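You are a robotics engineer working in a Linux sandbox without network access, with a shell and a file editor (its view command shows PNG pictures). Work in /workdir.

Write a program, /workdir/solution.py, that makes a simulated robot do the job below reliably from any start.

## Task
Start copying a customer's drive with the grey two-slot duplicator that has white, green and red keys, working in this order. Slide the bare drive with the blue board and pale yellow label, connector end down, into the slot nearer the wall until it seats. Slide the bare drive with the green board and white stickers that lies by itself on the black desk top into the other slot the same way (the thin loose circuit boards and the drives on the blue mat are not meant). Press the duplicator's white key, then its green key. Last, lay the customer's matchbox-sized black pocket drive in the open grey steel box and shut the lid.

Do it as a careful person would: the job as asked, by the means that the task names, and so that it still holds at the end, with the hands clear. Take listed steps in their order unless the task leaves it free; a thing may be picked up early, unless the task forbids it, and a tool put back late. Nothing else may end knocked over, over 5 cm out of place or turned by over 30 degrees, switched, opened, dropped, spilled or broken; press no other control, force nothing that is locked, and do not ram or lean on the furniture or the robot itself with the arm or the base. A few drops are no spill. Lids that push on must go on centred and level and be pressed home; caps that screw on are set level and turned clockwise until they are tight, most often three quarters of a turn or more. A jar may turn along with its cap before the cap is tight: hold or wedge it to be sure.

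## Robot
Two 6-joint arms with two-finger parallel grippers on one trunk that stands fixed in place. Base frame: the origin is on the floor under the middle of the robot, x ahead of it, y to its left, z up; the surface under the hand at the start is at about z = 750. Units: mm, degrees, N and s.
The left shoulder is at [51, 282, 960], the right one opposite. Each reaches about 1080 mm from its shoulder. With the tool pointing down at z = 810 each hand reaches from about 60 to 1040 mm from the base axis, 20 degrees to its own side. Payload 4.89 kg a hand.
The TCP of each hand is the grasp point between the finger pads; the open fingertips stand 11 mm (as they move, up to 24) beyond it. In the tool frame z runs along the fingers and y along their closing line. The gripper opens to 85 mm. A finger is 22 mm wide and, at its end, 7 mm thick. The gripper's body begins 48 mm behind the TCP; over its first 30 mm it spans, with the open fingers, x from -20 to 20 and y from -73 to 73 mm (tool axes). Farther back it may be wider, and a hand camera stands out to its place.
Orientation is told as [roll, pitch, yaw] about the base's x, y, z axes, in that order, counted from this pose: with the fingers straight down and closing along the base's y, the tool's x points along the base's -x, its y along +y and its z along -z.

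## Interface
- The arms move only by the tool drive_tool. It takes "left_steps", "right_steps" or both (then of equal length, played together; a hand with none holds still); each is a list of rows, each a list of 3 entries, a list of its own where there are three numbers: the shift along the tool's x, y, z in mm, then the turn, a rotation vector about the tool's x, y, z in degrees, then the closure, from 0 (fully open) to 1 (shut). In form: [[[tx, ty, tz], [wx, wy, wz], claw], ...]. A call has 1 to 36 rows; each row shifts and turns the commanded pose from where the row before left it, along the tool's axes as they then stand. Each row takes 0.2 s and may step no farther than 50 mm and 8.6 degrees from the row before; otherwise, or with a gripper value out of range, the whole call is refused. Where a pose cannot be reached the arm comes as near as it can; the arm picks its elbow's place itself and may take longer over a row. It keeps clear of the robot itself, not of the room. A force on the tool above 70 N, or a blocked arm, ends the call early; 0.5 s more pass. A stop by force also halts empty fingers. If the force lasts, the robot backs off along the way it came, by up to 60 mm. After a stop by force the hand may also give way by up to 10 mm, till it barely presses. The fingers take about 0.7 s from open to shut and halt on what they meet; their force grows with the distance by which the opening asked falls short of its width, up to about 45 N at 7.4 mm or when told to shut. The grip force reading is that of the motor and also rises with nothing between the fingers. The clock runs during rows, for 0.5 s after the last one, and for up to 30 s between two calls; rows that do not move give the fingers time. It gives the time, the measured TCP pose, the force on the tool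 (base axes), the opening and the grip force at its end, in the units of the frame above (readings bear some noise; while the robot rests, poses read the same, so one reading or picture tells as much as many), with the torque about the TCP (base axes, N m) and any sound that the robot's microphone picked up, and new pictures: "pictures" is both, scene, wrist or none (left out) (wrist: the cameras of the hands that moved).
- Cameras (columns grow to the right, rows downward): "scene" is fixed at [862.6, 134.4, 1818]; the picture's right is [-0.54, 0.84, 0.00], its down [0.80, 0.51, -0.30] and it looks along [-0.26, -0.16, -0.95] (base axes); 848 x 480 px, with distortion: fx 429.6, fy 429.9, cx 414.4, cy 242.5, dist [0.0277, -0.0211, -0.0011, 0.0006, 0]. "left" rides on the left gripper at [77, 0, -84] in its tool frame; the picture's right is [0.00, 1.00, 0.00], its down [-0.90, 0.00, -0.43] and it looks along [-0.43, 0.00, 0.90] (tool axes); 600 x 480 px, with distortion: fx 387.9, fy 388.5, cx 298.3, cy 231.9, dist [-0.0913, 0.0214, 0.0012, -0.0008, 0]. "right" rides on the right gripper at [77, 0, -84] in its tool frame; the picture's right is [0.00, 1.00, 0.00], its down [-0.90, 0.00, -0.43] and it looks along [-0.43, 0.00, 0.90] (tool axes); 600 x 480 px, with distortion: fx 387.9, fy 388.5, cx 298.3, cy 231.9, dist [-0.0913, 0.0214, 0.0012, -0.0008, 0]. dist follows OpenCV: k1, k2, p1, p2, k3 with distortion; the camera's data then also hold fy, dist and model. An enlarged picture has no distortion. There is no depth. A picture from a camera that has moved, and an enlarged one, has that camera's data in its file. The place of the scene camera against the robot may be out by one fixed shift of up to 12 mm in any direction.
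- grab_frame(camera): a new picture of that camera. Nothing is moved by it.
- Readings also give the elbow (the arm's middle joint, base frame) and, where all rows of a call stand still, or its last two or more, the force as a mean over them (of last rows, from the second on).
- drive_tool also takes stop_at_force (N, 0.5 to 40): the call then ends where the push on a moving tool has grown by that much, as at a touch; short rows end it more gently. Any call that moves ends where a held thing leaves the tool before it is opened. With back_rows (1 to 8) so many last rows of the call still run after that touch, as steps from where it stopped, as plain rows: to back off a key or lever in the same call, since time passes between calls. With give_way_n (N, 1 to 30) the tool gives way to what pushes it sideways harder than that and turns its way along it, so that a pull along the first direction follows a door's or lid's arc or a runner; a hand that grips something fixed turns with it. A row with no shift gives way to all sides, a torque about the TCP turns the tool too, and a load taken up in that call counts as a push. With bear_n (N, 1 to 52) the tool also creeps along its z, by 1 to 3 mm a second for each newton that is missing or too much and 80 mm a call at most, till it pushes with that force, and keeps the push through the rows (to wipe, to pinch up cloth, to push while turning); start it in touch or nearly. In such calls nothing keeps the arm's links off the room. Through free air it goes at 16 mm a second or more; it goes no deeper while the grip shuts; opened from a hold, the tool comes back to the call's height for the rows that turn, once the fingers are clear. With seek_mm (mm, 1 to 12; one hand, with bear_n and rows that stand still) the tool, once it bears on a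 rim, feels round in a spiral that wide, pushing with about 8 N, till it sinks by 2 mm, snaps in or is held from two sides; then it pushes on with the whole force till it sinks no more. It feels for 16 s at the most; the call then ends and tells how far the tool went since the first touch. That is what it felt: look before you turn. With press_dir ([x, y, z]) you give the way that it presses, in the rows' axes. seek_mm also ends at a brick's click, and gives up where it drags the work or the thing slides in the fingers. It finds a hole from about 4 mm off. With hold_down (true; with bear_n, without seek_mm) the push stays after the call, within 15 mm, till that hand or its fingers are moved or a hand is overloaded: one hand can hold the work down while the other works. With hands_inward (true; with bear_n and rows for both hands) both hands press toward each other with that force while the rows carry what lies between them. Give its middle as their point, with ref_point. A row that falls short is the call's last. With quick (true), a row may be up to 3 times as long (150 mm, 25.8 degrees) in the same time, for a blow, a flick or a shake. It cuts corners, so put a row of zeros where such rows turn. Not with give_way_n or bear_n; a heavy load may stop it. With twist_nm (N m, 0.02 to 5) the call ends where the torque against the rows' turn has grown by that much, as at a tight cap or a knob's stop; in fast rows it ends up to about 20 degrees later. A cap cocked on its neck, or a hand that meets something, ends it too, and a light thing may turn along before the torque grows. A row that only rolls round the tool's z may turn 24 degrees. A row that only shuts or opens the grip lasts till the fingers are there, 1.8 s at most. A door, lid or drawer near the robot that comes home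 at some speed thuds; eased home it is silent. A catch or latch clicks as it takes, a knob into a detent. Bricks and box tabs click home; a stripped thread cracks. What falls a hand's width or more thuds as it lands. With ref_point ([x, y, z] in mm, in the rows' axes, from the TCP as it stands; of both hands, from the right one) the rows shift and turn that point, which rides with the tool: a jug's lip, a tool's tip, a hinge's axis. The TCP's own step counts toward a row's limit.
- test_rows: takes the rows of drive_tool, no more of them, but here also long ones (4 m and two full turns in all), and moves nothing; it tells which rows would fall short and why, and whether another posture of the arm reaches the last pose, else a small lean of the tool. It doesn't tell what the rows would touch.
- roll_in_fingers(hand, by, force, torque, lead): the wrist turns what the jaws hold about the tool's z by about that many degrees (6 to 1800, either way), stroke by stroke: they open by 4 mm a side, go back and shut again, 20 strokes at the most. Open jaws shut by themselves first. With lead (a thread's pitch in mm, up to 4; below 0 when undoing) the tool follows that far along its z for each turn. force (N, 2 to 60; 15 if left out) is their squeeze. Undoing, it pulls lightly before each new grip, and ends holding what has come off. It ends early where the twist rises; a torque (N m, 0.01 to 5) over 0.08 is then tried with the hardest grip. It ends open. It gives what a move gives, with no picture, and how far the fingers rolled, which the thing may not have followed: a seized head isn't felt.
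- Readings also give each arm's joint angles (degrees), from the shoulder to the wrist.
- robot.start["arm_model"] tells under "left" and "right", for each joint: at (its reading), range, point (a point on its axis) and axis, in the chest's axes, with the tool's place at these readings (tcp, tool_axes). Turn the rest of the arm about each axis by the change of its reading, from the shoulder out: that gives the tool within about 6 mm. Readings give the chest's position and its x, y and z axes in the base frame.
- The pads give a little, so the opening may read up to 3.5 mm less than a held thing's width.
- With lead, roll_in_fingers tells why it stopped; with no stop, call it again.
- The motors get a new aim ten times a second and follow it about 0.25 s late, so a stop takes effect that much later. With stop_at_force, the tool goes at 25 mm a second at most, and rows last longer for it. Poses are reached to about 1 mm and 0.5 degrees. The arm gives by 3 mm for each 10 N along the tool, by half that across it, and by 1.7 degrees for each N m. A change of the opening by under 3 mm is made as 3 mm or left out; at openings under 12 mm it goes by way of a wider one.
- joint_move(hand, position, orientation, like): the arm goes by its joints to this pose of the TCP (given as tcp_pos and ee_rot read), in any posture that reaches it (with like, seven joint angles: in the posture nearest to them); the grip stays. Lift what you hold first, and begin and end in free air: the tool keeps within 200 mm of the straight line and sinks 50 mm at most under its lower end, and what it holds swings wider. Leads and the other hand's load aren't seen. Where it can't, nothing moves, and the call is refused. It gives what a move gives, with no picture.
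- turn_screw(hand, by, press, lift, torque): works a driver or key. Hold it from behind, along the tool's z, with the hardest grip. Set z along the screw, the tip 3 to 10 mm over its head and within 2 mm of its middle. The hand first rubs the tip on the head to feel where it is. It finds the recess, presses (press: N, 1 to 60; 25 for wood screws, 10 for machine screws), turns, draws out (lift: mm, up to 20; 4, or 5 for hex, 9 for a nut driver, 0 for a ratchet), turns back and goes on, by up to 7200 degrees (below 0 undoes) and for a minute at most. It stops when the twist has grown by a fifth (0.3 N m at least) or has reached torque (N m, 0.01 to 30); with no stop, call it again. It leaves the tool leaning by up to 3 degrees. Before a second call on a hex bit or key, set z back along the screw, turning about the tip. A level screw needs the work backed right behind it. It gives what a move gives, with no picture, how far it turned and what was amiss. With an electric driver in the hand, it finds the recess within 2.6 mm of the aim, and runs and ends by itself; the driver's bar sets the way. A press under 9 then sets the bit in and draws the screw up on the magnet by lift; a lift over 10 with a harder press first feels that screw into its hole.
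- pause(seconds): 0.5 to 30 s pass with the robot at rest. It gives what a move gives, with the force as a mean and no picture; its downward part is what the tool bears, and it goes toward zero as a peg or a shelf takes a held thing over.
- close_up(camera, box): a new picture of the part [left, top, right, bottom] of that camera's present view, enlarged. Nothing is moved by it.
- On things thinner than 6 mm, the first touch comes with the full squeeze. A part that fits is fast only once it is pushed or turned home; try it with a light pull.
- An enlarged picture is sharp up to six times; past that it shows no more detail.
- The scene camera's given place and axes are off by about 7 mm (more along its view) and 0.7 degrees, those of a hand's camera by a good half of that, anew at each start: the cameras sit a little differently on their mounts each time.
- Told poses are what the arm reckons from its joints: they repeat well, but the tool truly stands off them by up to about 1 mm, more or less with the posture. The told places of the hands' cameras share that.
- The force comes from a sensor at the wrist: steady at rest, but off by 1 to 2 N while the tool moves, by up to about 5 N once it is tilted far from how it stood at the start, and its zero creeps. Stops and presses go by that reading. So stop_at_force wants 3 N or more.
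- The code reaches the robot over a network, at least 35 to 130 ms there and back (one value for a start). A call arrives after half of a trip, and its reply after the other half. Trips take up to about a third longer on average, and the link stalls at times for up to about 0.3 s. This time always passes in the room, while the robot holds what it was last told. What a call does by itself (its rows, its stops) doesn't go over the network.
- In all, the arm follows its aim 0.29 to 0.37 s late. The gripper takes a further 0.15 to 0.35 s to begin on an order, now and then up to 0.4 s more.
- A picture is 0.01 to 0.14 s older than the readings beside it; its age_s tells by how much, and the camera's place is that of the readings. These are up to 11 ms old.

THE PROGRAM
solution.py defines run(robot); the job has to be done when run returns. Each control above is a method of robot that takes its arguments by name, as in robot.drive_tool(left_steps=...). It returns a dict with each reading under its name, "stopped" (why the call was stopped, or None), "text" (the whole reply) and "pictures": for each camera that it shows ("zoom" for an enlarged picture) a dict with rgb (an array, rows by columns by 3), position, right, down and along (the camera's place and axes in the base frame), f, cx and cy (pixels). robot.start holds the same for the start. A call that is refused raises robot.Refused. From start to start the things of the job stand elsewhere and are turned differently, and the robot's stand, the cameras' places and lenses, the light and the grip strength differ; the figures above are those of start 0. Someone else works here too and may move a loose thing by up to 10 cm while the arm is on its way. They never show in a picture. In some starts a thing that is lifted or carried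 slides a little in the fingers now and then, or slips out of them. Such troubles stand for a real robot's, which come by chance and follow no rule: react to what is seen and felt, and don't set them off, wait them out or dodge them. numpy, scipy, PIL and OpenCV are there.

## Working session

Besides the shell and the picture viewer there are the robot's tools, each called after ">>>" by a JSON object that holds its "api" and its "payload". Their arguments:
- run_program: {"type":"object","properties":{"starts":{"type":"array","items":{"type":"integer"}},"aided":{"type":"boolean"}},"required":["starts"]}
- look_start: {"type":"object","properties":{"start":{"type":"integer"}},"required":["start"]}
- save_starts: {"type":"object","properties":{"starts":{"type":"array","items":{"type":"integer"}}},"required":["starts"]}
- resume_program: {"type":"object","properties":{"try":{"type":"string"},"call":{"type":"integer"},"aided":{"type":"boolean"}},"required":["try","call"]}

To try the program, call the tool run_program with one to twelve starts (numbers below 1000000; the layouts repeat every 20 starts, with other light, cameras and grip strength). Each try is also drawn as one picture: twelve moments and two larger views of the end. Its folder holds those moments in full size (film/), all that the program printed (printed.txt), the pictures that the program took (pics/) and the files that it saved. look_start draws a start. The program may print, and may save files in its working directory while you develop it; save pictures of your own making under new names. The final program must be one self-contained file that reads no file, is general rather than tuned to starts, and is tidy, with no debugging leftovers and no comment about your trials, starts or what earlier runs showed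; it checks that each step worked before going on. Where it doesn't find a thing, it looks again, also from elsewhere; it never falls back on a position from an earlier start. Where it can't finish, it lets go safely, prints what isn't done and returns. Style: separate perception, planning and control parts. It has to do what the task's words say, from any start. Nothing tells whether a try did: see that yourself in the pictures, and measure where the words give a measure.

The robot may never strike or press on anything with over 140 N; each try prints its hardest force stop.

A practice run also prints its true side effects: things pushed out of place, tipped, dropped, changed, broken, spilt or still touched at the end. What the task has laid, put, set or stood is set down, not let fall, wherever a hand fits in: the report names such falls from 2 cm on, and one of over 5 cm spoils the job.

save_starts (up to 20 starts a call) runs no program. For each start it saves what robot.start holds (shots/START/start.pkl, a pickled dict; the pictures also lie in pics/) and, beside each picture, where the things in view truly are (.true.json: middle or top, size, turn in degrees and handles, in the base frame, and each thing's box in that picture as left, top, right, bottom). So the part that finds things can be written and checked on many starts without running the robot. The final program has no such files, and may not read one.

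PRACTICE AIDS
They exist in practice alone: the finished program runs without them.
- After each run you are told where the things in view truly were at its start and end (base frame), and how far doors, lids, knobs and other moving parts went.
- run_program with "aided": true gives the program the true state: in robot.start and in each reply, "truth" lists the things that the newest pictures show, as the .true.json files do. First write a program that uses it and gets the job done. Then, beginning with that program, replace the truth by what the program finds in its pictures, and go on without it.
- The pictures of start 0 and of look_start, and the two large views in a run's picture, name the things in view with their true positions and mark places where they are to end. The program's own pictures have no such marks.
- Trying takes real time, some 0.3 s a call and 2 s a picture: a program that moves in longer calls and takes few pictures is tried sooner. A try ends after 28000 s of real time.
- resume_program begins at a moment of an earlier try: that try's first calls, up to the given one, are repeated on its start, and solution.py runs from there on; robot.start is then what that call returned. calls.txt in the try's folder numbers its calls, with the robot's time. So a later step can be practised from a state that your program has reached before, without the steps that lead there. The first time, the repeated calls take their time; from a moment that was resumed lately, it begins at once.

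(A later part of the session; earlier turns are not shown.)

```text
truly, at the start (base frame, mm): old customer drive middle [850.0, 50.0, 755.0], turned 90.0 degrees; duplicator's source bay top [1048.0, 50.0, 772.0], turned -90.0 degrees; new blank drive middle [690.0, 90.0, 755.0], turned 90.0 degrees; duplicator's target bay top [1014.0, 50.0, 772.0], turned -90.0 degrees; duplicator power key middle [985.0, 94.0, 809.0], slid to -0.0 (shut 0.0, open 2.0); duplicator clone key middle [985.0, 50.0, 809.0], slid to -0.0 (shut 0.0, open 2.0); small pocket drive middle [854.0, -140.0, 755.0], turned -90.0 degrees; steel drive box top [420.0, -107.0, 753.0], turned 176.0 degrees; steel box lid middle [414.0, -195.0, 854.0], turned to 110.0 degrees (shut 0.0, open 110.0); box lock screw middle [408.0, -208.0, 898.0], turned to -0.0 degrees (shut 0.0, open 90.0); black adapter plug middle [545.0, 244.0, 754.0], turned -160.0 degrees; black rubber bumper middle [620.0, 180.0, 753.0], turned -60.0 degrees; black rubber bumper middle [632.0, 158.0, 753.0], turned 10.0 degrees; free grey cable end middle [677.0, 245.0, 753.0], turned 172.0 degrees; mouse menu button middle [625.0, 422.0, 787.0], slid to -0.0 (shut 0.0, open 1.0); second grey cable end middle [712.0, 245.0, 753.0], turned -170.0 degrees
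truly, at the end (base frame, mm): old customer drive middle [1048.0, 50.0, 822.0], turned -90.0 degrees; duplicator's source bay top [1048.0, 50.0, 772.0], turned -90.0 degrees; new blank drive middle [935.0, 49.0, 786.0], turned -90.0 degrees; duplicator's target bay top [1014.0, 50.0, 772.0], turned -90.0 degrees; duplicator power key middle [985.0, 94.0, 809.0], slid to -0.0 (shut 0.0, open 2.0); duplicator clone key middle [985.0, 50.0, 809.0], slid to -0.0 (shut 0.0, open 2.0); small pocket drive middle [854.0, -140.0, 755.0], turned -90.0 degrees; steel drive box top [420.0, -107.0, 753.0], turned 176.0 degrees; steel box lid middle [414.0, -195.0, 854.0], turned to 110.0 degrees (shut 0.0, open 110.0); box lock screw middle [408.0, -208.0, 898.0], turned to -0.0 degrees (shut 0.0, open 90.0); kitchen scale tare button middle [533.0, -399.0, 769.0], slid to -0.0 (shut 0.0, open 2.0); mouse main button middle [624.0, 446.0, 787.0], slid to -0.0 (shut 0.0, open 1.0); mouse menu button middle [625.0, 422.0, 787.0], slid to -0.0 (shut 0.0, open 1.0); black wireless mouse middle [599.0, 432.0, 772.0], turned -86.0 degrees; kitchen scale middle [625.0, -355.0, 759.0], turned -97.0 degrees; black adapter plug middle [545.0, 244.0, 754.0], turned -160.0 degrees
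truly, parts that move: duplicator power key slides from 0 (shut) to 2 (open) mm: -0 at the start, -0 to -0 on the way, -0 at the end; duplicator clone key slides from 0 (shut) to 2 (open) mm: -0 at the start, -0 to -0 on the way, -0 at the end; steel box lid turns from 0 (shut) to 110 (open) degrees: 110 at the start, 110 to 110 on the way, 110 at the end; box lock screw turns from 0 (shut) to 90 (open) degrees: -0 at the start, -0 to -0 on the way, -0 at the end; mouse menu button slides from 0 (shut) to 1 (open) mm: -0 at the start, -0 to -0 on the way, -0 at the end; kitchen scale tare button slides from 0 (shut) to 2 (open) mm: -0 at the start, -0 to -0 on the way, -0 at the end; mouse main button slides from 0 (shut) to 1 (open) mm: -0 at the start, -0 to -0 on the way, -0 at the end; keyboard right arrow key slides from 0 (shut) to 3 (open) mm: -0 at the start, -0 to -0 on the way, -0 at the end
Setback while trying to seat the green drive in the near slot: the green drive slipped out of the fingers
Setback while trying to seat the green drive in the near slot: the green drive slipped out of the fingers
Setback while trying to seat the green drive in the near slot: the left hand has no way to its goal
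Setback while trying to seat the green drive in the near slot: the left hand has no way to its goal
Setback while trying to seat the green drive in the near slot: the left hand has no way to its goal
Setback while trying to seat the green drive in the near slot: the left hand has no way to its goal
Setback while trying to seat the green drive in the near slot: the left hand has no way to its goal
Setback while trying to seat the green drive in the near slot: the fingers closed to 60 mm, not on the green drive
Setback while trying to seat the green drive in the near slot: the left hand has no way to its goal
Setback while trying to seat the green drive in the near slot: the left hand has no way to its goal
Setback while trying to seat the green drive in the near slot: the left hand has no way to its goal
Setback while trying to seat the green drive in the near slot: the left hand has no way to its goal
Not done: seat the green drive in the near slot; press the white key; press the green key; change hands; lay the pocket drive in the box; shut the lid

start 705: the program ran to its end; ended at 389 s after 219 calls; force stops 0; side effects: none; picture: runs/048_start705/film.png
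truly, at the start (base frame, mm): old customer drive middle [850.0, 50.0, 755.0], turned 90.0 degrees; duplicator's source bay top [1048.0, 50.0, 772.0], turned -90.0 degrees; new blank drive middle [690.0, 90.0, 755.0], turned 90.0 degrees; duplicator's target bay top [1014.0, 50.0, 772.0], turned -90.0 degrees; duplicator power key middle [985.0, 94.0, 809.0], slid to -0.0 (shut 0.0, open 2.0); duplicator clone key middle [985.0, 50.0, 809.0], slid to -0.0 (shut 0.0, open 2.0); small pocket drive middle [854.0, -140.0, 755.0], turned -90.0 degrees; steel drive box top [427.0, -138.0, 753.0], turned -79.0 degrees; steel box lid middle [513.0, -120.0, 854.0], turned to 110.0 degrees (shut 0.0, open 110.0); box lock screw middle [527.0, -122.0, 898.0], turned to -0.0 degrees (shut 0.0, open 90.0); black adapter plug middle [545.0, 244.0, 754.0], turned -160.0 degrees; black rubber bumper middle [620.0, 180.0, 753.0], turned -60.0 degrees; kitchen scale middle [625.0, -355.0, 759.0], turned -97.0 degrees; marker pen middle [525.0, 90.0, 759.0], turned -84.0 degrees; kitchen scale tare button middle [533.0, -399.0, 769.0], slid to -0.0 (shut 0.0, open 2.0); black rubber bumper middle [632.0, 158.0, 753.0], turned 10.0 degrees
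truly, at the end (base frame, mm): old customer drive middle [1050.0, 50.0, 822.0], turned -90.0 degrees; duplicator's source bay top [1048.0, 50.0, 772.0], turned -90.0 degrees; new blank drive middle [1015.0, 50.0, 822.0], turned -90.0 degrees; duplicator's target bay top [1014.0, 50.0, 772.0], turned -90.0 degrees; duplicator power key middle [985.0, 94.0, 809.0], slid to -0.0 (shut 0.0, open 2.0); duplicator clone key middle [985.0, 50.0, 809.0], slid to -0.0 (shut 0.0, open 2.0); steel drive box top [427.0, -138.0, 753.0], turned -79.0 degrees; steel box lid middle [417.0, -140.0, 786.0], turned to -0.0 degrees (shut 0.0, open 110.0); kitchen scale tare button middle [533.0, -399.0, 769.0], slid to -0.0 (shut 0.0, open 2.0); mouse main button middle [624.0, 446.0, 787.0], slid to -0.0 (shut 0.0, open 1.0); mouse menu button middle [625.0, 422.0, 787.0], slid to -0.0 (shut 0.0, open 1.0); keyboard right arrow key middle [564.0, 528.0, 771.0], slid to -0.0 (shut 0.0, open 3.0); black wireless mouse middle [599.0, 432.0, 772.0], turned -86.0 degrees; keyboard down arrow key middle [564.0, 547.0, 771.0], slid to -0.0 (shut 0.0, open 3.0); keyboard page down key middle [583.0, 528.0, 772.0], slid to -0.0 (shut 0.0, open 3.0); keyboard up arrow key middle [583.0, 547.0, 772.0], slid to -0.0 (shut 0.0, open 3.0)
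truly, parts that move: duplicator power key slides from 0 (shut) to 2 (open) mm: -0 at the start, -0 to 2 on the way, -0 at the end; duplicator clone key slides from 0 (shut) to 2 (open) mm: -0 at the start, -0 to 1.8 on the way, -0 at the end; steel box lid turns from 0 (shut) to 110 (open) degrees: 110 at the start, -0 to 110 on the way, -0 at the end; box lock screw turns from 0 (shut) to 90 (open) degrees: -0 at the start, -0 to -0 on the way, 0 at the end; kitchen scale tare button slides from 0 (shut) to 2 (open) mm: -0 at the start, -0 to -0 on the way, -0 at the end; mouse menu button slides from 0 (shut) to 1 (open) mm: -0 at the start, -0 to -0 on the way, -0 at the end; mouse wheel turns from 0 (shut) to 360 (open) degrees: 0 at the start, 0 to 0 on the way, 0 at the end; mouse main button slides from 0 (shut) to 1 (open) mm: -0 at the start, -0 to -0 on the way, -0 at the end
All steps are done.

start 718: the program ran to its end; ended at 403 s after 218 calls; force stops 0; side effects: none; picture: runs/048_start718/film.png
truly, at the start (base frame, mm): old customer drive middle [850.0, 100.0, 755.0], turned 90.0 degrees; duplicator's source bay top [1048.0, 100.0, 772.0], turned -90.0 degrees; new blank drive middle [690.0, 140.0, 755.0], turned 90.0 degrees; duplicator's target bay top [1014.0, 100.0, 772.0], turned -90.0 degrees; duplicator power key middle [985.0, 144.0, 809.0], slid to -0.0 (shut 0.0, open 2.0); duplicator clone key middle [985.0, 100.0, 809.0], slid to -0.0 (shut 0.0, open 2.0); small pocket drive middle [854.0, -90.0, 755.0], turned -90.0 degrees; steel drive box top [385.0, -64.0, 753.0], turned -12.0 degrees; steel box lid middle [403.0, 22.0, 854.0], turned to 110.0 degrees (shut 0.0, open 110.0); monitor power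 button middle [807.0, 461.0, 971.0], slid to -0.0 (shut 0.0, open 1.0); kitchen scale middle [625.0, -305.0, 759.0], turned -97.0 degrees; black adapter plug middle [545.0, 294.0, 754.0], turned -160.0 degrees; mouse menu button middle [625.0, 472.0, 787.0], slid to -0.0 (shut 0.0, open 1.0); rubber stamp middle [810.0, -365.0, 788.0], turned -85.0 degrees; kitchen scale tare button middle [533.0, -349.0, 769.0], slid to -0.0 (shut 0.0, open 2.0); black rubber bumper middle [620.0, 230.0, 753.0], turned -60.0 degrees
truly, at the end (base frame, mm): old customer drive middle [1047.0, 100.0, 822.0], turned -90.0 degrees; duplicator's source bay top [1048.0, 100.0, 772.0], turned -90.0 degrees; new blank drive middle [1014.0, 99.0, 822.0], turned -89.0 degrees; duplicator's target bay top [1014.0, 100.0, 772.0], turned -90.0 degrees; duplicator power key middle [985.0, 144.0, 809.0], slid to -0.0 (shut 0.0, open 2.0); duplicator clone key middle [985.0, 100.0, 809.0], slid to -0.0 (shut 0.0, open 2.0); steel drive box top [385.0, -63.0, 753.0], turned -12.0 degrees; steel box lid middle [383.0, -74.0, 786.0], turned to -0.0 degrees (shut 0.0, open 110.0); kitchen scale tare button middle [533.0, -349.0, 769.0], slid to -0.0 (shut 0.0, open 2.0); mouse menu button middle [625.0, 472.0, 787.0], slid to -0.0 (shut 0.0, open 1.0); mouse main button middle [624.0, 496.0, 787.0], slid to -0.0 (shut 0.0, open 1.0); black wireless mouse middle [599.0, 482.0, 772.0], turned -86.0 degrees; black adapter plug middle [545.0, 294.0, 754.0], turned -160.0 degrees; keyboard right arrow key middle [564.0, 578.0, 771.0], slid to -0.0 (shut 0.0, open 3.0); keyboard page down key middle [583.0, 578.0, 772.0], slid to -0.0 (shut 0.0, open 3.0); keyboard down arrow key middle [564.0, 597.0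, 771.0], slid to -0.0 (shut 0.0, open 3.0)
truly, parts that move: duplicator power key slides from 0 (shut) to 2 (open) mm: -0 at the start, -0 to 1.9 on the way, -0 at the end; duplicator clone key slides from 0 (shut) to 2 (open) mm: -0 at the start, -0 to 1.9 on the way, -0 at the end; steel box lid turns from 0 (shut) to 110 (open) degrees: 110 at the start, -0 to 110 on the way, -0 at the end; monitor power button slides from 0 (shut) to 1 (open) mm: -0 at the start, -0 to -0 on the way, -0 at the end; mouse menu button slides from 0 (shut) to 1 (open) mm: -0 at the start, -0 to -0 on the way, -0 at the end; kitchen scale tare button slides from 0 (shut) to 2 (open) mm: -0 at the start, -0 to -0 on the way, -0 at the end; mouse wheel turns from 0 (shut) to 360 (open) degrees: 0 at the start, 0 to 0 on the way, 0 at the end; mouse main button slides from 0 (shut) to 1 (open) mm: -0 at the start, -0 to -0 on the way, -0 at the end
All steps are done.
```

```bash
cd /workdir && ls && ls runs | tail -30 && ls runs/048_start700 runs/048_start700/pics | head -120 && cat runs/048_start700/printed.txt && wc -l src/*.py && cmp solution.py dev/final_v8.py && echo same
```

```text
build.sh
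dev
pics
runs
shots
solution.py
src
src_v1
src_v2
src_v3
src_v4
src_v5
src_v6
src_v7
src_v8
start0
tab.py
043_start604
043_start605
043_start606
043_start607
043_start608
043_start609
043_start610
043_start612
044_start606
044_start607
045_start223
045_start226
045_start229
045_start231
046_start229
047_start211
047_start217
047_start303
048_start700
048_start702
048_start705
048_start706
048_start707
048_start709
048_start711
048_start713
048_start714
048_start717
048_start718
048_start719
runs/048_start700:
calls.txt
film
film.png
pics
printed.txt
solution.py

runs/048_start700/pics:
000_left.json
000_left.png
000_right.json
000_right.png
000_scene.json
000_scene.png
005_zoom.json
005_zoom.png
006_zoom.json
006_zoom.png
008_zoom.json
008_zoom.png
013_left.json
013_left.png
017_left.json
017_left.png
020_left.json
020_left.png
024_left.json
024_left.png
027_left.json
027_left.png
031_left.json
031_left.png
035_left.json
035_left.png
041_left.json
041_left.png
052_left.json
052_left.png
054_left.json
054_left.png
067_left.json
067_left.png
070_left.json
070_left.png
084_left.json
084_left.png
088_left.json
088_left.png
093_left.json
093_left.png
103_left.json
103_left.png
106_left.json
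106_left.png
125_left.json
125_left.png
131_left.json
131_left.png
153_left.json
153_left.png
155_left.json
155_left.png
166_left.json
166_left.png
178_left.json
178_left.png
180_left.json
180_left.png
192_left.json
192_left.png
201_left.json
201_left.png
207_left.json
207_left.png
241_left.json
241_left.png
260_left.json
260_left.png
265_left.json
265_left.png
299_left.json
299_left.png
318_left.json
318_left.png
323_left.json
323_left.png
328_left.json
328_left.png
349_left.json
349_left.png
354_left.json
354_left.png
358_left.json
358_left.png
379_left.json
379_left.png
384_left.json
384_left.png
389_left.json
389_left.png
410_left.json
410_left.png
415_left.json
415_left.png
419_left.json
419_left.png
431_left.json
431_left.png
436_left.json
436_left.png
465_left.json
465_left.png
484_left.json
484_left.png
489_left.json
489_left.png
523_left.json
523_left.png
541_left.json
Setback while trying to seat the green drive in the near slot: the green drive slipped out of the fingers
Setback while trying to seat the green drive in the near slot: the green drive slipped out of the fingers
Setback while trying to seat the green drive in the near slot: the left hand has no way to its goal
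Setback while trying to seat the green drive in the near slot: the left hand has no way to its goal
Setback while trying to seat the green drive in the near slot: the left hand has no way to its goal
Setback while trying to seat the green drive in the near slot: the left hand has no way to its goal
Setback while trying to seat the green drive in the near slot: the left hand has no way to its goal
Setback while trying to seat the green drive in the near slot: the fingers closed to 60 mm, not on the green drive
Setback while trying to seat the green drive in the near slot: the left hand has no way to its goal
Setback while trying to seat the green drive in the near slot: the left hand has no way to its goal
Setback while trying to seat the green drive in the near slot: the left hand has no way to its goal
Setback while trying to seat the green drive in the near slot: the left hand has no way to its goal
Not done: seat the green drive in the near slot; press the white key; press the green key; change hands; lay the pocket drive in the box; shut the lid
   84 src/a_head.py
  101 src/b_cam.py
  306 src/c_shape.py
  182 src/d_see.py
  355 src/e_plan.py
  283 src/f_hand.py
  429 src/g_job.py
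  105 src/z_dev.py
 1845 total
same
```

View /workdir/runs/048_start700/film.png

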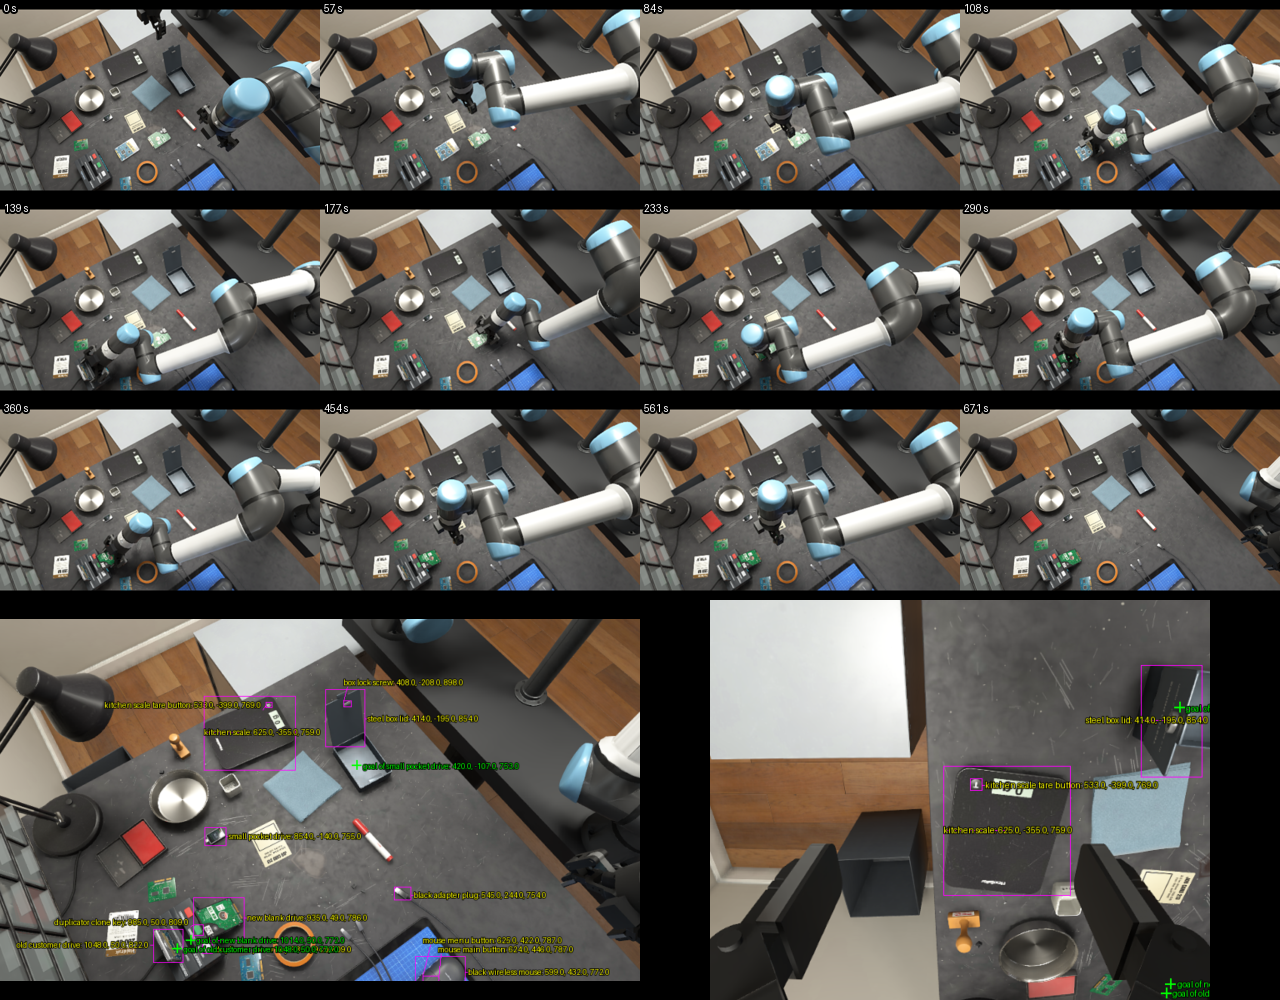

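```bash
cd /workdir && cat src/a_head.py src/b_cam.py src/c_shape.py
```

```text
"""Load and start a drive duplicator, then put a pocket drive away in a steel box.

Lengths are in mm, angles in degrees and forces in N. A pose is a 4x4 matrix in the base frame.
"""
import itertools
from collections import namedtuple
from contextlib import suppress

import cv2
import numpy as np
from scipy.optimize import least_squares, minimize
from scipy.spatial.transform import Rotation

DESK, DESK_EDGE = 750.0, 215.0  # The height of its top, and the x at which that begins.


# ======================================================================================
# Geometry
# ======================================================================================

def shift(x=0.0, y=0.0, z=0.0):
    pose = np.eye(4)
    pose[:3, 3] = x, y, z
    return pose


def turn(x=0.0, y=0.0, z=0.0):
    """The pose turned by this rotation vector."""
    pose = np.eye(4)
    pose[:3, :3] = Rotation.from_rotvec([x, y, z], degrees=True).as_matrix()
    return pose


def nudge(step):
    """The pose of a step: three shifts, then a rotation vector."""
    return shift(*step[:3]) @ turn(*step[3:])


def step_between(start, end):
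    """The step, in the axes of start, that leads from start to end."""
    change = np.linalg.inv(start) @ end
    return np.r_[change[:3, 3], Rotation.from_matrix(change[:3, :3]).as_rotvec(degrees=True)]


def apart(first, second):
    """Distance and angle between two poses."""
    step = step_between(first, second)
    return np.linalg.norm(step[:3]), np.linalg.norm(step[3:])


def is_near(first, second, distance, angle):
    between = apart(first, second)
    return between[0] < distance and between[1] < angle


def carry(pose, points):
    """Points given in the pose's own frame, in the frame that the pose is given in."""
    return np.asarray(points, float) @ pose[:3, :3].T + pose[:3, 3]


def raised(pose, height):
    return shift(z=height) @ pose


def at_height(pose, height):
    return raised(pose, height - pose[2, 3])


def level(position, yaw):
    return shift(*position) @ turn(z=yaw)


def yaw_of(pose):
    return np.degrees(np.arctan2(pose[1, 0], pose[0, 0]))


def unit(vectors):
    return vectors / np.maximum(np.linalg.norm(vectors, axis=-1, keepdims=True), 1e-9)


def swing_between(start, end):
    """The shortest rotation vector that takes one direction to another."""
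    normal = np.cross(start, end)
    return unit(normal) * np.degrees(np.arctan2(np.linalg.norm(normal), np.dot(start, end)))


# ======================================================================================
# Perception
# ======================================================================================

class View:
    """A picture with its camera. The mount is a step that corrects the camera's told place."""

    def __init__(self, picture, mount=np.zeros(6)):
        self.rgb = picture["rgb"]
        self.lab = cv2.cvtColor(self.rgb.astype(np.float32) / 255, cv2.COLOR_RGB2Lab)
        self.told = shift(*picture["position"])
        axes = np.c_[picture["right"], picture["down"], picture["along"]]
        self.told[:3, :3] = Rotation.from_matrix(axes).as_matrix()
        self.pose = self.told @ nudge(mount)
        self.focal = np.array([picture["f"], picture.get("fy", picture["f"])])
        self.middle = np.array([picture["cx"], picture["cy"]])
        self.distortion = np.array(picture.get("dist", np.zeros(5)), float)
        self.clear = np.zeros(self.rgb.shape[:2], np.uint8)
        self.clear[2:-2, 2:-2] = 1

    def project(self, points):
        """Pixels of points; those behind or far beside the camera come out off the picture."""
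        local = (points - self.pose[:3, 3]) @ self.pose[:3, :3]
        depth = np.maximum(local[..., 2], 1e-3)
        x, y = np.clip(local[..., 0] / depth, -1.5, 1.5), np.clip(local[..., 1] / depth, -1.5, 1.5)
        k1, k2, p1, p2, k3 = self.distortion
        r2 = x * x + y * y
        radial = 1 + r2 * (k1 + r2 * (k2 + r2 * k3))
        bent = np.stack([x * radial + 2 * p1 * x * y + p2 * (r2 + 2 * x * x),
                         y * radial + 2 * p2 * x * y + p1 * (r2 + 2 * y * y)], -1)
        return bent * self.focal + self.middle

    def rays(self, pixels):
        """Unit directions of pixels in the camera's own axes."""
        matrix = np.diag([*self.focal, 1.0])
        matrix[:2, 2] = self.middle
        flat = cv2.undistortPoints(np.float64(pixels).reshape(-1, 1, 2), matrix, self.distortion)
        return unit(np.c_[flat.reshape(-1, 2), np.ones(len(flat))])

    def scale(self, point):
        """Pixels per mm at a point."""
        return self.focal[0] / max((point - self.pose[:3, 3]) @ self.pose[:3, 2], 1.0)

    def hide(self, corners):
        """Leave out of account what lies behind the body with these corners."""
        cv2.fillConvexPoly(self.clear, cv2.convexHull(np.int32(self.project(corners))), 0)

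    def shows(self, pixels):
        return cv2.remap(self.clear, pixels.astype(np.float32), None, cv2.INTER_NEAREST) > 0

    def colours(self, pixels):
        """Lab colours at a two-dimensional array of pixels."""
        return cv2.remap(self.lab, pixels.astype(np.float32), None, cv2.INTER_LINEAR,
                         borderMode=cv2.BORDER_REPLICATE)

    def flatten(self, pose, half, grain):
        """The pose's XY plane as seen from straight above; columns run along X, rows along Y."""
        return self.colours(self.project(carry(pose, lattice(half, grain))))


def lattice(half, grain):
    """The middles of square cells that cover a level rectangle with these half sizes."""
    counts = [2 * int(round(size / grain)) for size in half]
    x, y = np.meshgrid(*[(np.arange(count) - (count - 1) / 2) * grain for count in counts])
    return np.stack([x, y, 0 * x], -1)


def calibrate_mount(views):
    """The mount error of a hand camera that makes its rays to common features meet, or None."""
    sift = cv2.SIFT_create(contrastThreshold=0.015)
    features = [sift.detectAndCompute(cv2.cvtColor(view.rgb, cv2.COLOR_RGB2GRAY), None) for view in views]

    def misses(mount, first, second, rays, others):
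        one, two = first.told @ nudge(mount), second.told @ nudge(mount)
        rays, others, base = rays @ one[:3, :3].T, others @ two[:3, :3].T, two[:3, 3] - one[:3, 3]
        across = np.cross(rays, others)
        sine = np.maximum(np.linalg.norm(across, axis=1), 1e-6)
        reach = np.sum(np.cross(base, others) * across, axis=1) / sine ** 2
        return across @ base / sine, one[2, 3] + reach * rays[:, 2], sine

    pairs = []
    for i, j in itertools.combinations(range(len(views)), 2):
        found = cv2.BFMatcher().knnMatch(features[i][1], features[j][1], k=2)
        found = [best for best, second in found if best.distance < 0.7 * second.distance]
        if len(found) >= 8:
            rays = views[i].rays([features[i][0][match.queryIdx].pt for match in found])
            others = views[j].rays([features[j][0][match.trainIdx].pt for match in found])
            miss, height, sine = misses(np.zeros(6), views[i], views[j], rays, others)
            good = (np.abs(miss) < 20) & (np.abs(height - DESK - 20) < 70) & (sine > 0.1)
            if good.sum() >= 6:
                pairs.append((views[i], views[j], rays[good][:150], others[good][:150]))
    if len(pairs) < 4:
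        return None

    def residuals(mount):
        return np.concatenate([misses(mount, *pair)[0] for pair in pairs] + [mount / [3, 3, 3, 0.3, 0.3, 0.3]])

    result = least_squares(residuals, np.zeros(6), loss="soft_l1", f_scale=0.3)
    return result.x if np.median(np.abs(result.fun)) < 1.0 else None


def to_lab(rgb):
    return cv2.cvtColor(np.float32([[rgb]]) / 255, cv2.COLOR_RGB2Lab)[0, 0]


def steepness(lab, blur):
    """By what share the brightness changes from cell to cell."""
    return np.hypot(*np.gradient(cv2.GaussianBlur(np.log(lab[..., 0] + 8), (0, 0), blur)))


def oblong(x0, x1, y0, y1, z0=0.0, z1=None):
    """Corners, counterclockwise; the side at x0 lies at height z0, that at x1 at z1."""
    z1 = z0 if z1 is None else z1
    return [(x0, y0, z0), (x1, y0, z1), (x1, y1, z1), (x0, y1, z0)]


def disc(x, y, radius):
    return [(x + radius * np.cos(a), y + radius * np.sin(a), 0.0) for a in np.arange(12) * np.pi / 6]


def outline(*corners):
    return [(x, y, 0.0) for x, y in corners]


def block(x, y, z):
    """The corners of a block with these ranges."""
    return np.array(list(itertools.product(x, y, z)), float)


def edge_samples(corners, closed=True, spacing=2.5):
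    """Points along the sides of a polygon, clear of its corners, and the sides' directions."""
    corners = np.array(corners, float)
    points, directions = [], []
    for start, end in list(zip(corners, np.roll(corners, -1, 0)))[:len(corners) - (not closed)]:
        count = max(1, int(np.linalg.norm(end - start) / spacing) - 1)
        points += [start + (end - start) * (i + 1) / (count + 1) for i in range(count)]
        directions += [unit(end - start)] * count
    return np.array(points), np.array(directions)


# Points on edges, the edges' directions, and the change of colour from an edge's left to its right.
# A change of zero stands for any change.
Edges = namedtuple("Edges", "points directions contrasts")


def plain_edges(corners, closed=False, spacing=4.0):
    points, directions = edge_samples(corners, closed, spacing)
    return Edges(points, directions, np.zeros_like(points))


def moved_edges(pose, edges):
    return Edges(carry(pose, edges.points), edges.directions @ pose[:3, :3].T, edges.contrasts)


def joined_edges(*parts):
    return Edges(*map(np.concatenate, zip(*parts)))


class Shape:
    """The top face of a thing, painted as coloured patches round its middle.

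    Patches have sharp edges, smudges (such as lettering) have none. For the search, grain is the size
    of a cell, and shading that is broader than detail is left out. A thing that can be turned over has
    a second shape as its back.
    """
    FINE, CANVAS = 0.25, (90, 84)
    DESK_COLOUR = (75, 75, 77)
    LEAST_SHOWN = 0.25

    def __init__(self, name, height, half, grain, detail, least_likeness, patches, smudges=(), more_edges=(),
                 back=None):
        self.name, self.height, self.half = name, height, np.array(half)
        self.grain, self.detail, self.least_likeness = grain, detail, least_likeness
        self.back, self.over = back, shift(z=-height) @ turn(x=180)
        x, y, _ = np.concatenate([corners for _, corners in patches]).T
        self.corners = block((x.min(), x.max()), (y.min(), y.max()), (-height, 0))
        self.length, self.width = np.ptp(x), np.ptp(y)
        painted = self.paint(patches)
        self.edges = joined_edges(*[self.patch_edges(painted, corners) for _, corners in patches], *more_edges)
        painted = cv2.blur(self.paint([*patches, *smudges]), (int(grain / self.FINE),) * 2)
        self.spots = lattice(half, grain)
        self.colours = self.sample(painted, self.spots)
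        self.template = self.pattern(self.colours)

    def paint(self, patches):
        canvas = np.full(lattice(self.CANVAS, self.FINE).shape, to_lab(self.DESK_COLOUR), np.float32)
        for colour, corners in patches:
            cv2.fillPoly(canvas, [self.cells(np.array(corners))], to_lab(colour).tolist())
        return canvas

    def cells(self, points):
        return np.int32((points[..., :2] + self.CANVAS) / self.FINE)

    def sample(self, painted, points):
        cells = self.cells(points)
        return painted[cells[..., 1], cells[..., 0]]

    def patch_edges(self, painted, corners):
        points, directions = edge_samples(corners)
        rightward = 0.6 * np.cross(directions, [0, 0, 1])
        right, left = (self.sample(painted, points + side * rightward) for side in (1, -1))
        change = np.linalg.norm(right - left, axis=1)
        contrasts = unit(right - left) * (change > 10)[:, None]
        return Edges(points[change > 4], directions[change > 4], contrasts[change > 4])

    def pattern(self, lab):
        """A flattened picture, reduced to what tells this shape from others under any light."""
        smooth = cv2.GaussianBlur(lab, (0, 0), 0.8)
        relief = smooth[..., 0] - cv2.GaussianBlur(smooth[..., 0], (0, 0), self.detail / self.grain)
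        knee = 0.6 * self.detail
        return np.dstack([knee * np.tanh(relief / knee), smooth[..., 1], smooth[..., 2]])

    def face_toward(self, view, pose):
        """The face that the camera sees of the thing at this pose, and that face's pose in the thing's frame."""
        from_behind = (view.pose - pose)[:3, 3] @ pose[:3, 2] < 0
        return (self.back, self.over) if self.back and from_behind else (self, np.eye(4))


class PlainShape(Shape):
    """A glossy face without markings. It may look darker or lighter than its ground, so only its contour counts."""
    LEAST_SHOWN = 0.8

    def pattern(self, lab):
        return np.tanh(steepness(lab, 0.8) / 0.06)[..., None]


BLACK, DARK, WHITE, GOLD = (18, 18, 20), (62, 62, 64), (235, 236, 235), (200, 165, 85)
CONNECTOR = [(DARK, oblong(44.0, 49.8, -27.0, 19.1)),
             (GOLD, oblong(45.6, 49.8, -8.1, 16.1)), (GOLD, oblong(45.6, 49.8, -24.6, -12.0))]
CONNECTOR_PINS = [((150, 185, 185), oblong(39.6, 43.1, -8.1, 16.1)),
                  ((150, 185, 185), oblong(39.6, 43.1, -24.6, -12.0))]

# A drive's frame: on its board's face, X toward the connector. Both drives have the same kind of cover.
COVER = Shape("drive cover", 9.5, (54, 40), 2.0, 25, 0.78, [
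    (WHITE, oblong(-34.8, 49.8, -34.6, 34.6)), ((50, 115, 180), oblong(-49.5, -34.8, -34.6, 34.6))],
    [((130, 165, 205), oblong(-44.5, -38.5, -30, 12)), ((95, 95, 95), oblong(-29.5, -14.5, -30, -2)),
     ((175, 175, 175), oblong(-29.5, -14.5, -2, 12.5)), ((185, 185, 185), oblong(-10.5, -6, -30, 19)),
     ((140, 140, 140), oblong(26.3, 38.8, -24, 24))])
OLD_DRIVE = Shape("blue drive", 9.5, (54, 40), 2.0, 25, 0.7, [
    ((185, 185, 190), oblong(-49.8, 49.8, -35, 35)),
    ((45, 130, 180), oblong(-16.2, 44.9, -33, 33)),
    *CONNECTOR,
    (DARK, oblong(12.1, 29.9, -6.9, 8.9)), (DARK, oblong(15.9, 26, 13.7, 30.5)),
    (DARK, oblong(-8.1, 1.9, 11.4, 21.1)),
    ((220, 205, 145), outline((-35, 25.6), (-26.4, -28), (-9.6, -25.4), (-18.1, 28.2)))], CONNECTOR_PINS, back=COVER)
NEW_DRIVE = Shape("green drive", 9.5, (54, 40), 2.0, 25, 0.7, [
    ((60, 61, 62), oblong(-49.8, 49.8, -35, 35)),
    ((65, 155, 95), outline((45.9, -33), (45.9, 33), (-47.4, 33), (-47.4, 1.9), (-31.6, -2), (-17.6, -11.7),
                            (-16.4, -22.2), (-8.4, -27.2), (-6.4, -33))),
    *CONNECTOR,
    (WHITE, oblong(2.2, 21.4, 13.4, 26.6)), (WHITE, oblong(-21, -7.8, -2, 32.2)),
    (WHITE, oblong(-48.9, -34.8, -26.6, -6.5)), (WHITE, oblong(24.4, 29, -22.4, -17.9)),
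    ((200, 180, 172), disc(7.7, 0, 11.4)), (WHITE, disc(-25.9, -19, 3.5))], CONNECTOR_PINS, back=COVER)

# The pocket drive's frame: on the middle of its body, X toward the plug.
POCKET_BACK = PlainShape("pocket drive's back", 10.0, (30, 17), 1.0, None, 0.6, [
    ((55, 55, 57), oblong(-21.4, 21.4, -15, 15)), ((200, 195, 192), oblong(21.4, 28.4, -2.6, 6, -4))])
POCKET_DRIVE = Shape("pocket drive", 10.0, (21, 14), 1.0, 4, 0.55, [
    ((90, 90, 92), oblong(-21.4, 21.4, -15, 15)), ((22, 25, 25), oblong(-19, 19, -12.9, 12.9)),
    ((72, 82, 88), oblong(-9, 8, -9.4, 9.4)), ((160, 155, 148), oblong(21.4, 27.6, -6, 2.6, -2))],
    [((42, 47, 53), oblong(-8, 7, -8.4, 8.4)), ((110, 88, 68), oblong(-17.8, -14.3, -10, 10.3)),
     ((135, 142, 152), oblong(-2.4, 2, -5.8, 1.4)), ((115, 122, 132), oblong(-2.4, 2, 3.7, 6)),
     ((42, 62, 48), oblong(-12.2, -9.8, -12.5, 12.5)), ((42, 62, 48), oblong(11, 12.8, -12.5, 7))], back=POCKET_BACK)

# The duplicator's frame: on the middle of its top, X from the keys toward the wall.
FAR_SLOT, NEAR_SLOT, SLOT_DEPTH = 28.0, -6.0, 36.0
KEY_X, KEY_TOP, WHITE_KEY, GREEN_KEY, RED_KEY = -35.0, 3.0, 44.0, 0.0, -44.0
LETTERING = (150, 152, 152)
DUPLICATOR = Shape("duplicator", 58.0, (56, 80), 2.0, 25, 0.7, [
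    ((60, 63, 67), oblong(-52, 52, -75, 75)),
    *[(BLACK, oblong(x - 6.2, x + 6.2, -36.6, 36.6)) for x in (FAR_SLOT, NEAR_SLOT)],
    *[(colour, oblong(KEY_X - 7, KEY_X + 7, y - 11, y + 11, 0.5, 2.5))
      for colour, y in ((WHITE, WHITE_KEY), ((55, 170, 90), GREEN_KEY), ((230, 65, 50), RED_KEY))]],
    [*[(LETTERING, oblong(-21.5, -16.5, y - 12, y + 12)) for y in (WHITE_KEY, GREEN_KEY, RED_KEY)],
     *[(LETTERING, oblong(x - 2.5, x + 2.5, 39.5, 70.5)) for x in (FAR_SLOT, NEAR_SLOT)],
     ((110, 112, 114), oblong(9.5, 13.5, -45, 45)), ((115, 125, 135), oblong(40.5, 46.5, -20, 20))])

# The box's frame: in the middle of its rim, X toward the hinge. The lid's frame: on the hinge, X toward the tab.
BOX_FLOOR, HINGE_X, TAB_REACH, LID_OPEN = -27.5, 70.0, 150.0, 110.0
LID_EDGES = plain_edges(outline((1, 49), (139, 49), (139, 14.5), (TAB_REACH, 14.5),
                                (TAB_REACH, -14.5), (139, -14.5), (139, -49), (1, -49)))


def lid_pose(angle):
    """The lid's frame in the box's."""
    return shift(HINGE_X, 0, 4.5) @ turn(z=180) @ turn(y=-angle)


BOX = Shape("steel box", 30.5, (76, 56), 1.5, 4, 0.45, [
    ((140, 145, 152), oblong(-70, 70, -50, 50)), ((60, 64, 70), oblong(-67.8, 67.8, -47.8, 47.8)),
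    ((140, 145, 152), oblong(-68, -59, -20, 20, -2))], more_edges=[moved_edges(lid_pose(LID_OPEN), LID_EDGES)])
SHUT_BOX = Shape("shut box", 37.0, (86, 56), 2.0, 8, 0.7, [
    ((125, 135, 145), oblong(-69, 69, -49, 49)), ((130, 140, 150), oblong(-80, -69, -14.5, 14.5)),
    ((200, 200, 200), disc(-50, 0, 10.2))],
    [((120, 120, 120), disc(-50, 0, 5)), ((165, 170, 178), oblong(-27.5, -23, -35, 36)),
     ((185, 190, 195), oblong(4, 11, -35, 36))])


def edge_responses(view, edges, pose, reach):
    """Edge strength across each edge in view, pixel by pixel up to reach on either side."""
    points = carry(pose, edges.points)
    pixels = view.project(points)
    along = unit(view.project(carry(pose, edges.points + edges.directions)) - pixels)
    across = np.c_[-along[:, 1], along[:, 0]]
    shown = view.shows(pixels[:, None])[:, 0]
    places = pixels[:, None] + np.arange(-reach - 1, reach + 2)[None, :, None] * across[:, None]
    spread = max(1.0, 0.7 * view.scale(pose[:3, 3]))
    profile = np.mean([view.colours(places + side * spread * along[:, None]) for side in (-1, 0, 1)], axis=0)
    change = profile[:, 2:] - profile[:, :-2]
    strength = np.where(edges.contrasts.any(axis=1)[:, None], np.einsum("ijk,ik->ij", change, edges.contrasts),
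                        np.linalg.norm(change * [1, 0.5, 0.5], axis=2))
    return shown, pixels, across, strength


def edge_offsets(view, edges, pose, reach):
    """For each edge point the most likely edge within reach: its offset in pixels and a weight from 0 to 1."""
    shown, pixels, across, strength = edge_responses(view, edges, pose, reach + 1)
    before, middle, after = strength[:, :-2], strength[:, 1:-1], strength[:, 2:]
    offsets = np.arange(-reach, reach + 1)
    peaks = np.where((middle >= before) & (middle >= after), np.maximum(middle, 0), 0)
    best = np.argmax(np.sqrt(peaks) * np.exp(-0.5 * (offsets / reach) ** 2), axis=1)
    before, middle, after, peak = (values[np.arange(len(best)), best] for values in (before, middle, after, peaks))
    fraction = np.clip(0.5 * (after - before) / np.maximum(2 * middle - before - after, 1e-3), -0.5, 0.5)
    return shown, pixels, across, offsets[best] + fraction, shown * np.clip((peak - 1.5) / 3, 0, 1)


# A fitted pose, the share of the edges in view that were found there, and the share that was in view.
Fit = namedtuple("Fit", "pose support shown")
ON_DESK, FROM_AFAR, ANYHOW = (20, 20, 2, 0.3, 0.3, 10), (20, 20, 10, 0.5, 0.5, 10), (20, 20, 20, 10, 10, 10)


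def fit(view, edges, guess, freedom, reach):
    """Draw a model onto the picture's edges. Freedom tells how far each part of a step may stray."""
    pose, scale = guess, view.scale(guess[:3, 3])
    tolerance = max(0.8, 0.5 * scale)
    for shrink in (1, 1, 0.7, 0.5, 0.35, 0.25):
        span = int(np.ceil(max(2 * tolerance, reach * shrink * scale)))
        shown, pixels, across, offsets, weights = edge_offsets(view, edges, pose, span)
        slopes = np.stack([np.sum((view.project(carry(pose @ nudge(0.1 * axis), edges.points)) - pixels) * across, 1)
                           for axis in np.eye(6)], 1) / 0.1
        stiffness = np.diag((3 * tolerance / np.asarray(freedom, float)) ** 2)
        strayed, step = step_between(guess, pose), np.zeros(6)
        for softness in (span / 2, span / 3, span / 4, span / 4):
            robust = weights / (1 + ((offsets - slopes @ step) / softness) ** 2) ** 2
            step = np.linalg.solve(slopes.T * robust @ slopes + stiffness,
                                   slopes.T * robust @ offsets - stiffness @ strayed)
        pose = pose @ nudge(step)
    found = weights * (np.abs(offsets - slopes @ step) < tolerance)
    return Fit(pose, found.sum() / max(shown.sum(), 1), shown.mean())


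def likeness(view, shape, pose):
    """How well the picture's pattern at this pose agrees with the shape's, from -1 to 1."""
    pixels = view.project(carry(pose, shape.spots))
    shown = view.shows(pixels)
    if shown.mean() < 0.15:
        return 0.0
    seen, meant = shape.pattern(view.colours(pixels))[shown], shape.template[shown]
    return float(unit((seen - seen.mean(0)).ravel()) @ unit((meant - meant.mean(0)).ravel()))


def likeliest_near(view, shape, guess):
    """The pose, however tilted, in the guess's neighbourhood at which the picture looks most like the shape."""
    sight = unit((guess - view.pose)[:3, 3])

    def varied(change):
        return shift(*15 * change[0] * sight) @ guess @ nudge(change[1:] @ [[3, 0, 0, 0, 0, 0], [0, 3, 0, 0, 0, 0],
                                                                            [0, 0, 0, 12, 0, 0], [0, 0, 0, 0, 12, 0],
                                                                            [0, 0, 0, 0, 0, 4]])

    options = {"initial_simplex": np.eye(7, 6) - 0.15, "maxfev": 250}
    return varied(minimize(lambda change: -likeness(view, shape, varied(change)), np.zeros(6),
                           method="Nelder-Mead", options=options).x)


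def matches(view, shape, plane, radius, coarseness=1):
    """Scores and poses in a plane, within radius of its origin, where the picture looks like the shape."""
    def shrunk(image, times):
        return cv2.resize(image, None, fx=1 / times, fy=1 / times, interpolation=cv2.INTER_AREA)

    grain = shape.grain * coarseness
    half = grain * np.ceil((radius + np.linalg.norm(shape.half)) / grain)
    flat = shrunk(shape.pattern(shrunk(view.flatten(plane, (half, half), shape.grain / 2), 2)), coarseness)
    template, size = shrunk(shape.template, coarseness), len(flat)
    for yaw in np.linspace(0, 360, int(2.2 * np.linalg.norm(shape.half) / grain), endpoint=False):
        turned = cv2.warpAffine(flat, cv2.getRotationMatrix2D(((size - 1) / 2,) * 2, yaw, 1), (size, size))
        scores = np.nan_to_num(cv2.matchTemplate(turned, template, cv2.TM_CCOEFF_NORMED), posinf=0)
        peaks = (scores == cv2.dilate(scores, np.ones((9, 9)))) & (scores > 0.15 * coarseness) & (scores < 0.99)
        axes = plane @ turn(z=yaw)
        for row, column in np.argwhere(peaks):
            place = (np.array([column, row]) - (np.array(scores.shape[::-1]) - 1) / 2) * grain
            if np.hypot(*place) < radius:
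                yield scores[row, column], axes @ shift(*place)


def best_distinct(view, hits, count):
    """The best scoring poses in view that differ from each other."""
    poses = []
    for _, pose in sorted(hits, key=lambda hit: -hit[0]):
        known = any(is_near(pose, other, 12, 25) for other in poses)
        if not known and view.shows(view.project(pose[None, None, :3, 3])).all():
            poses.append(pose)
        if len(poses) == count:
            break
    return poses
```

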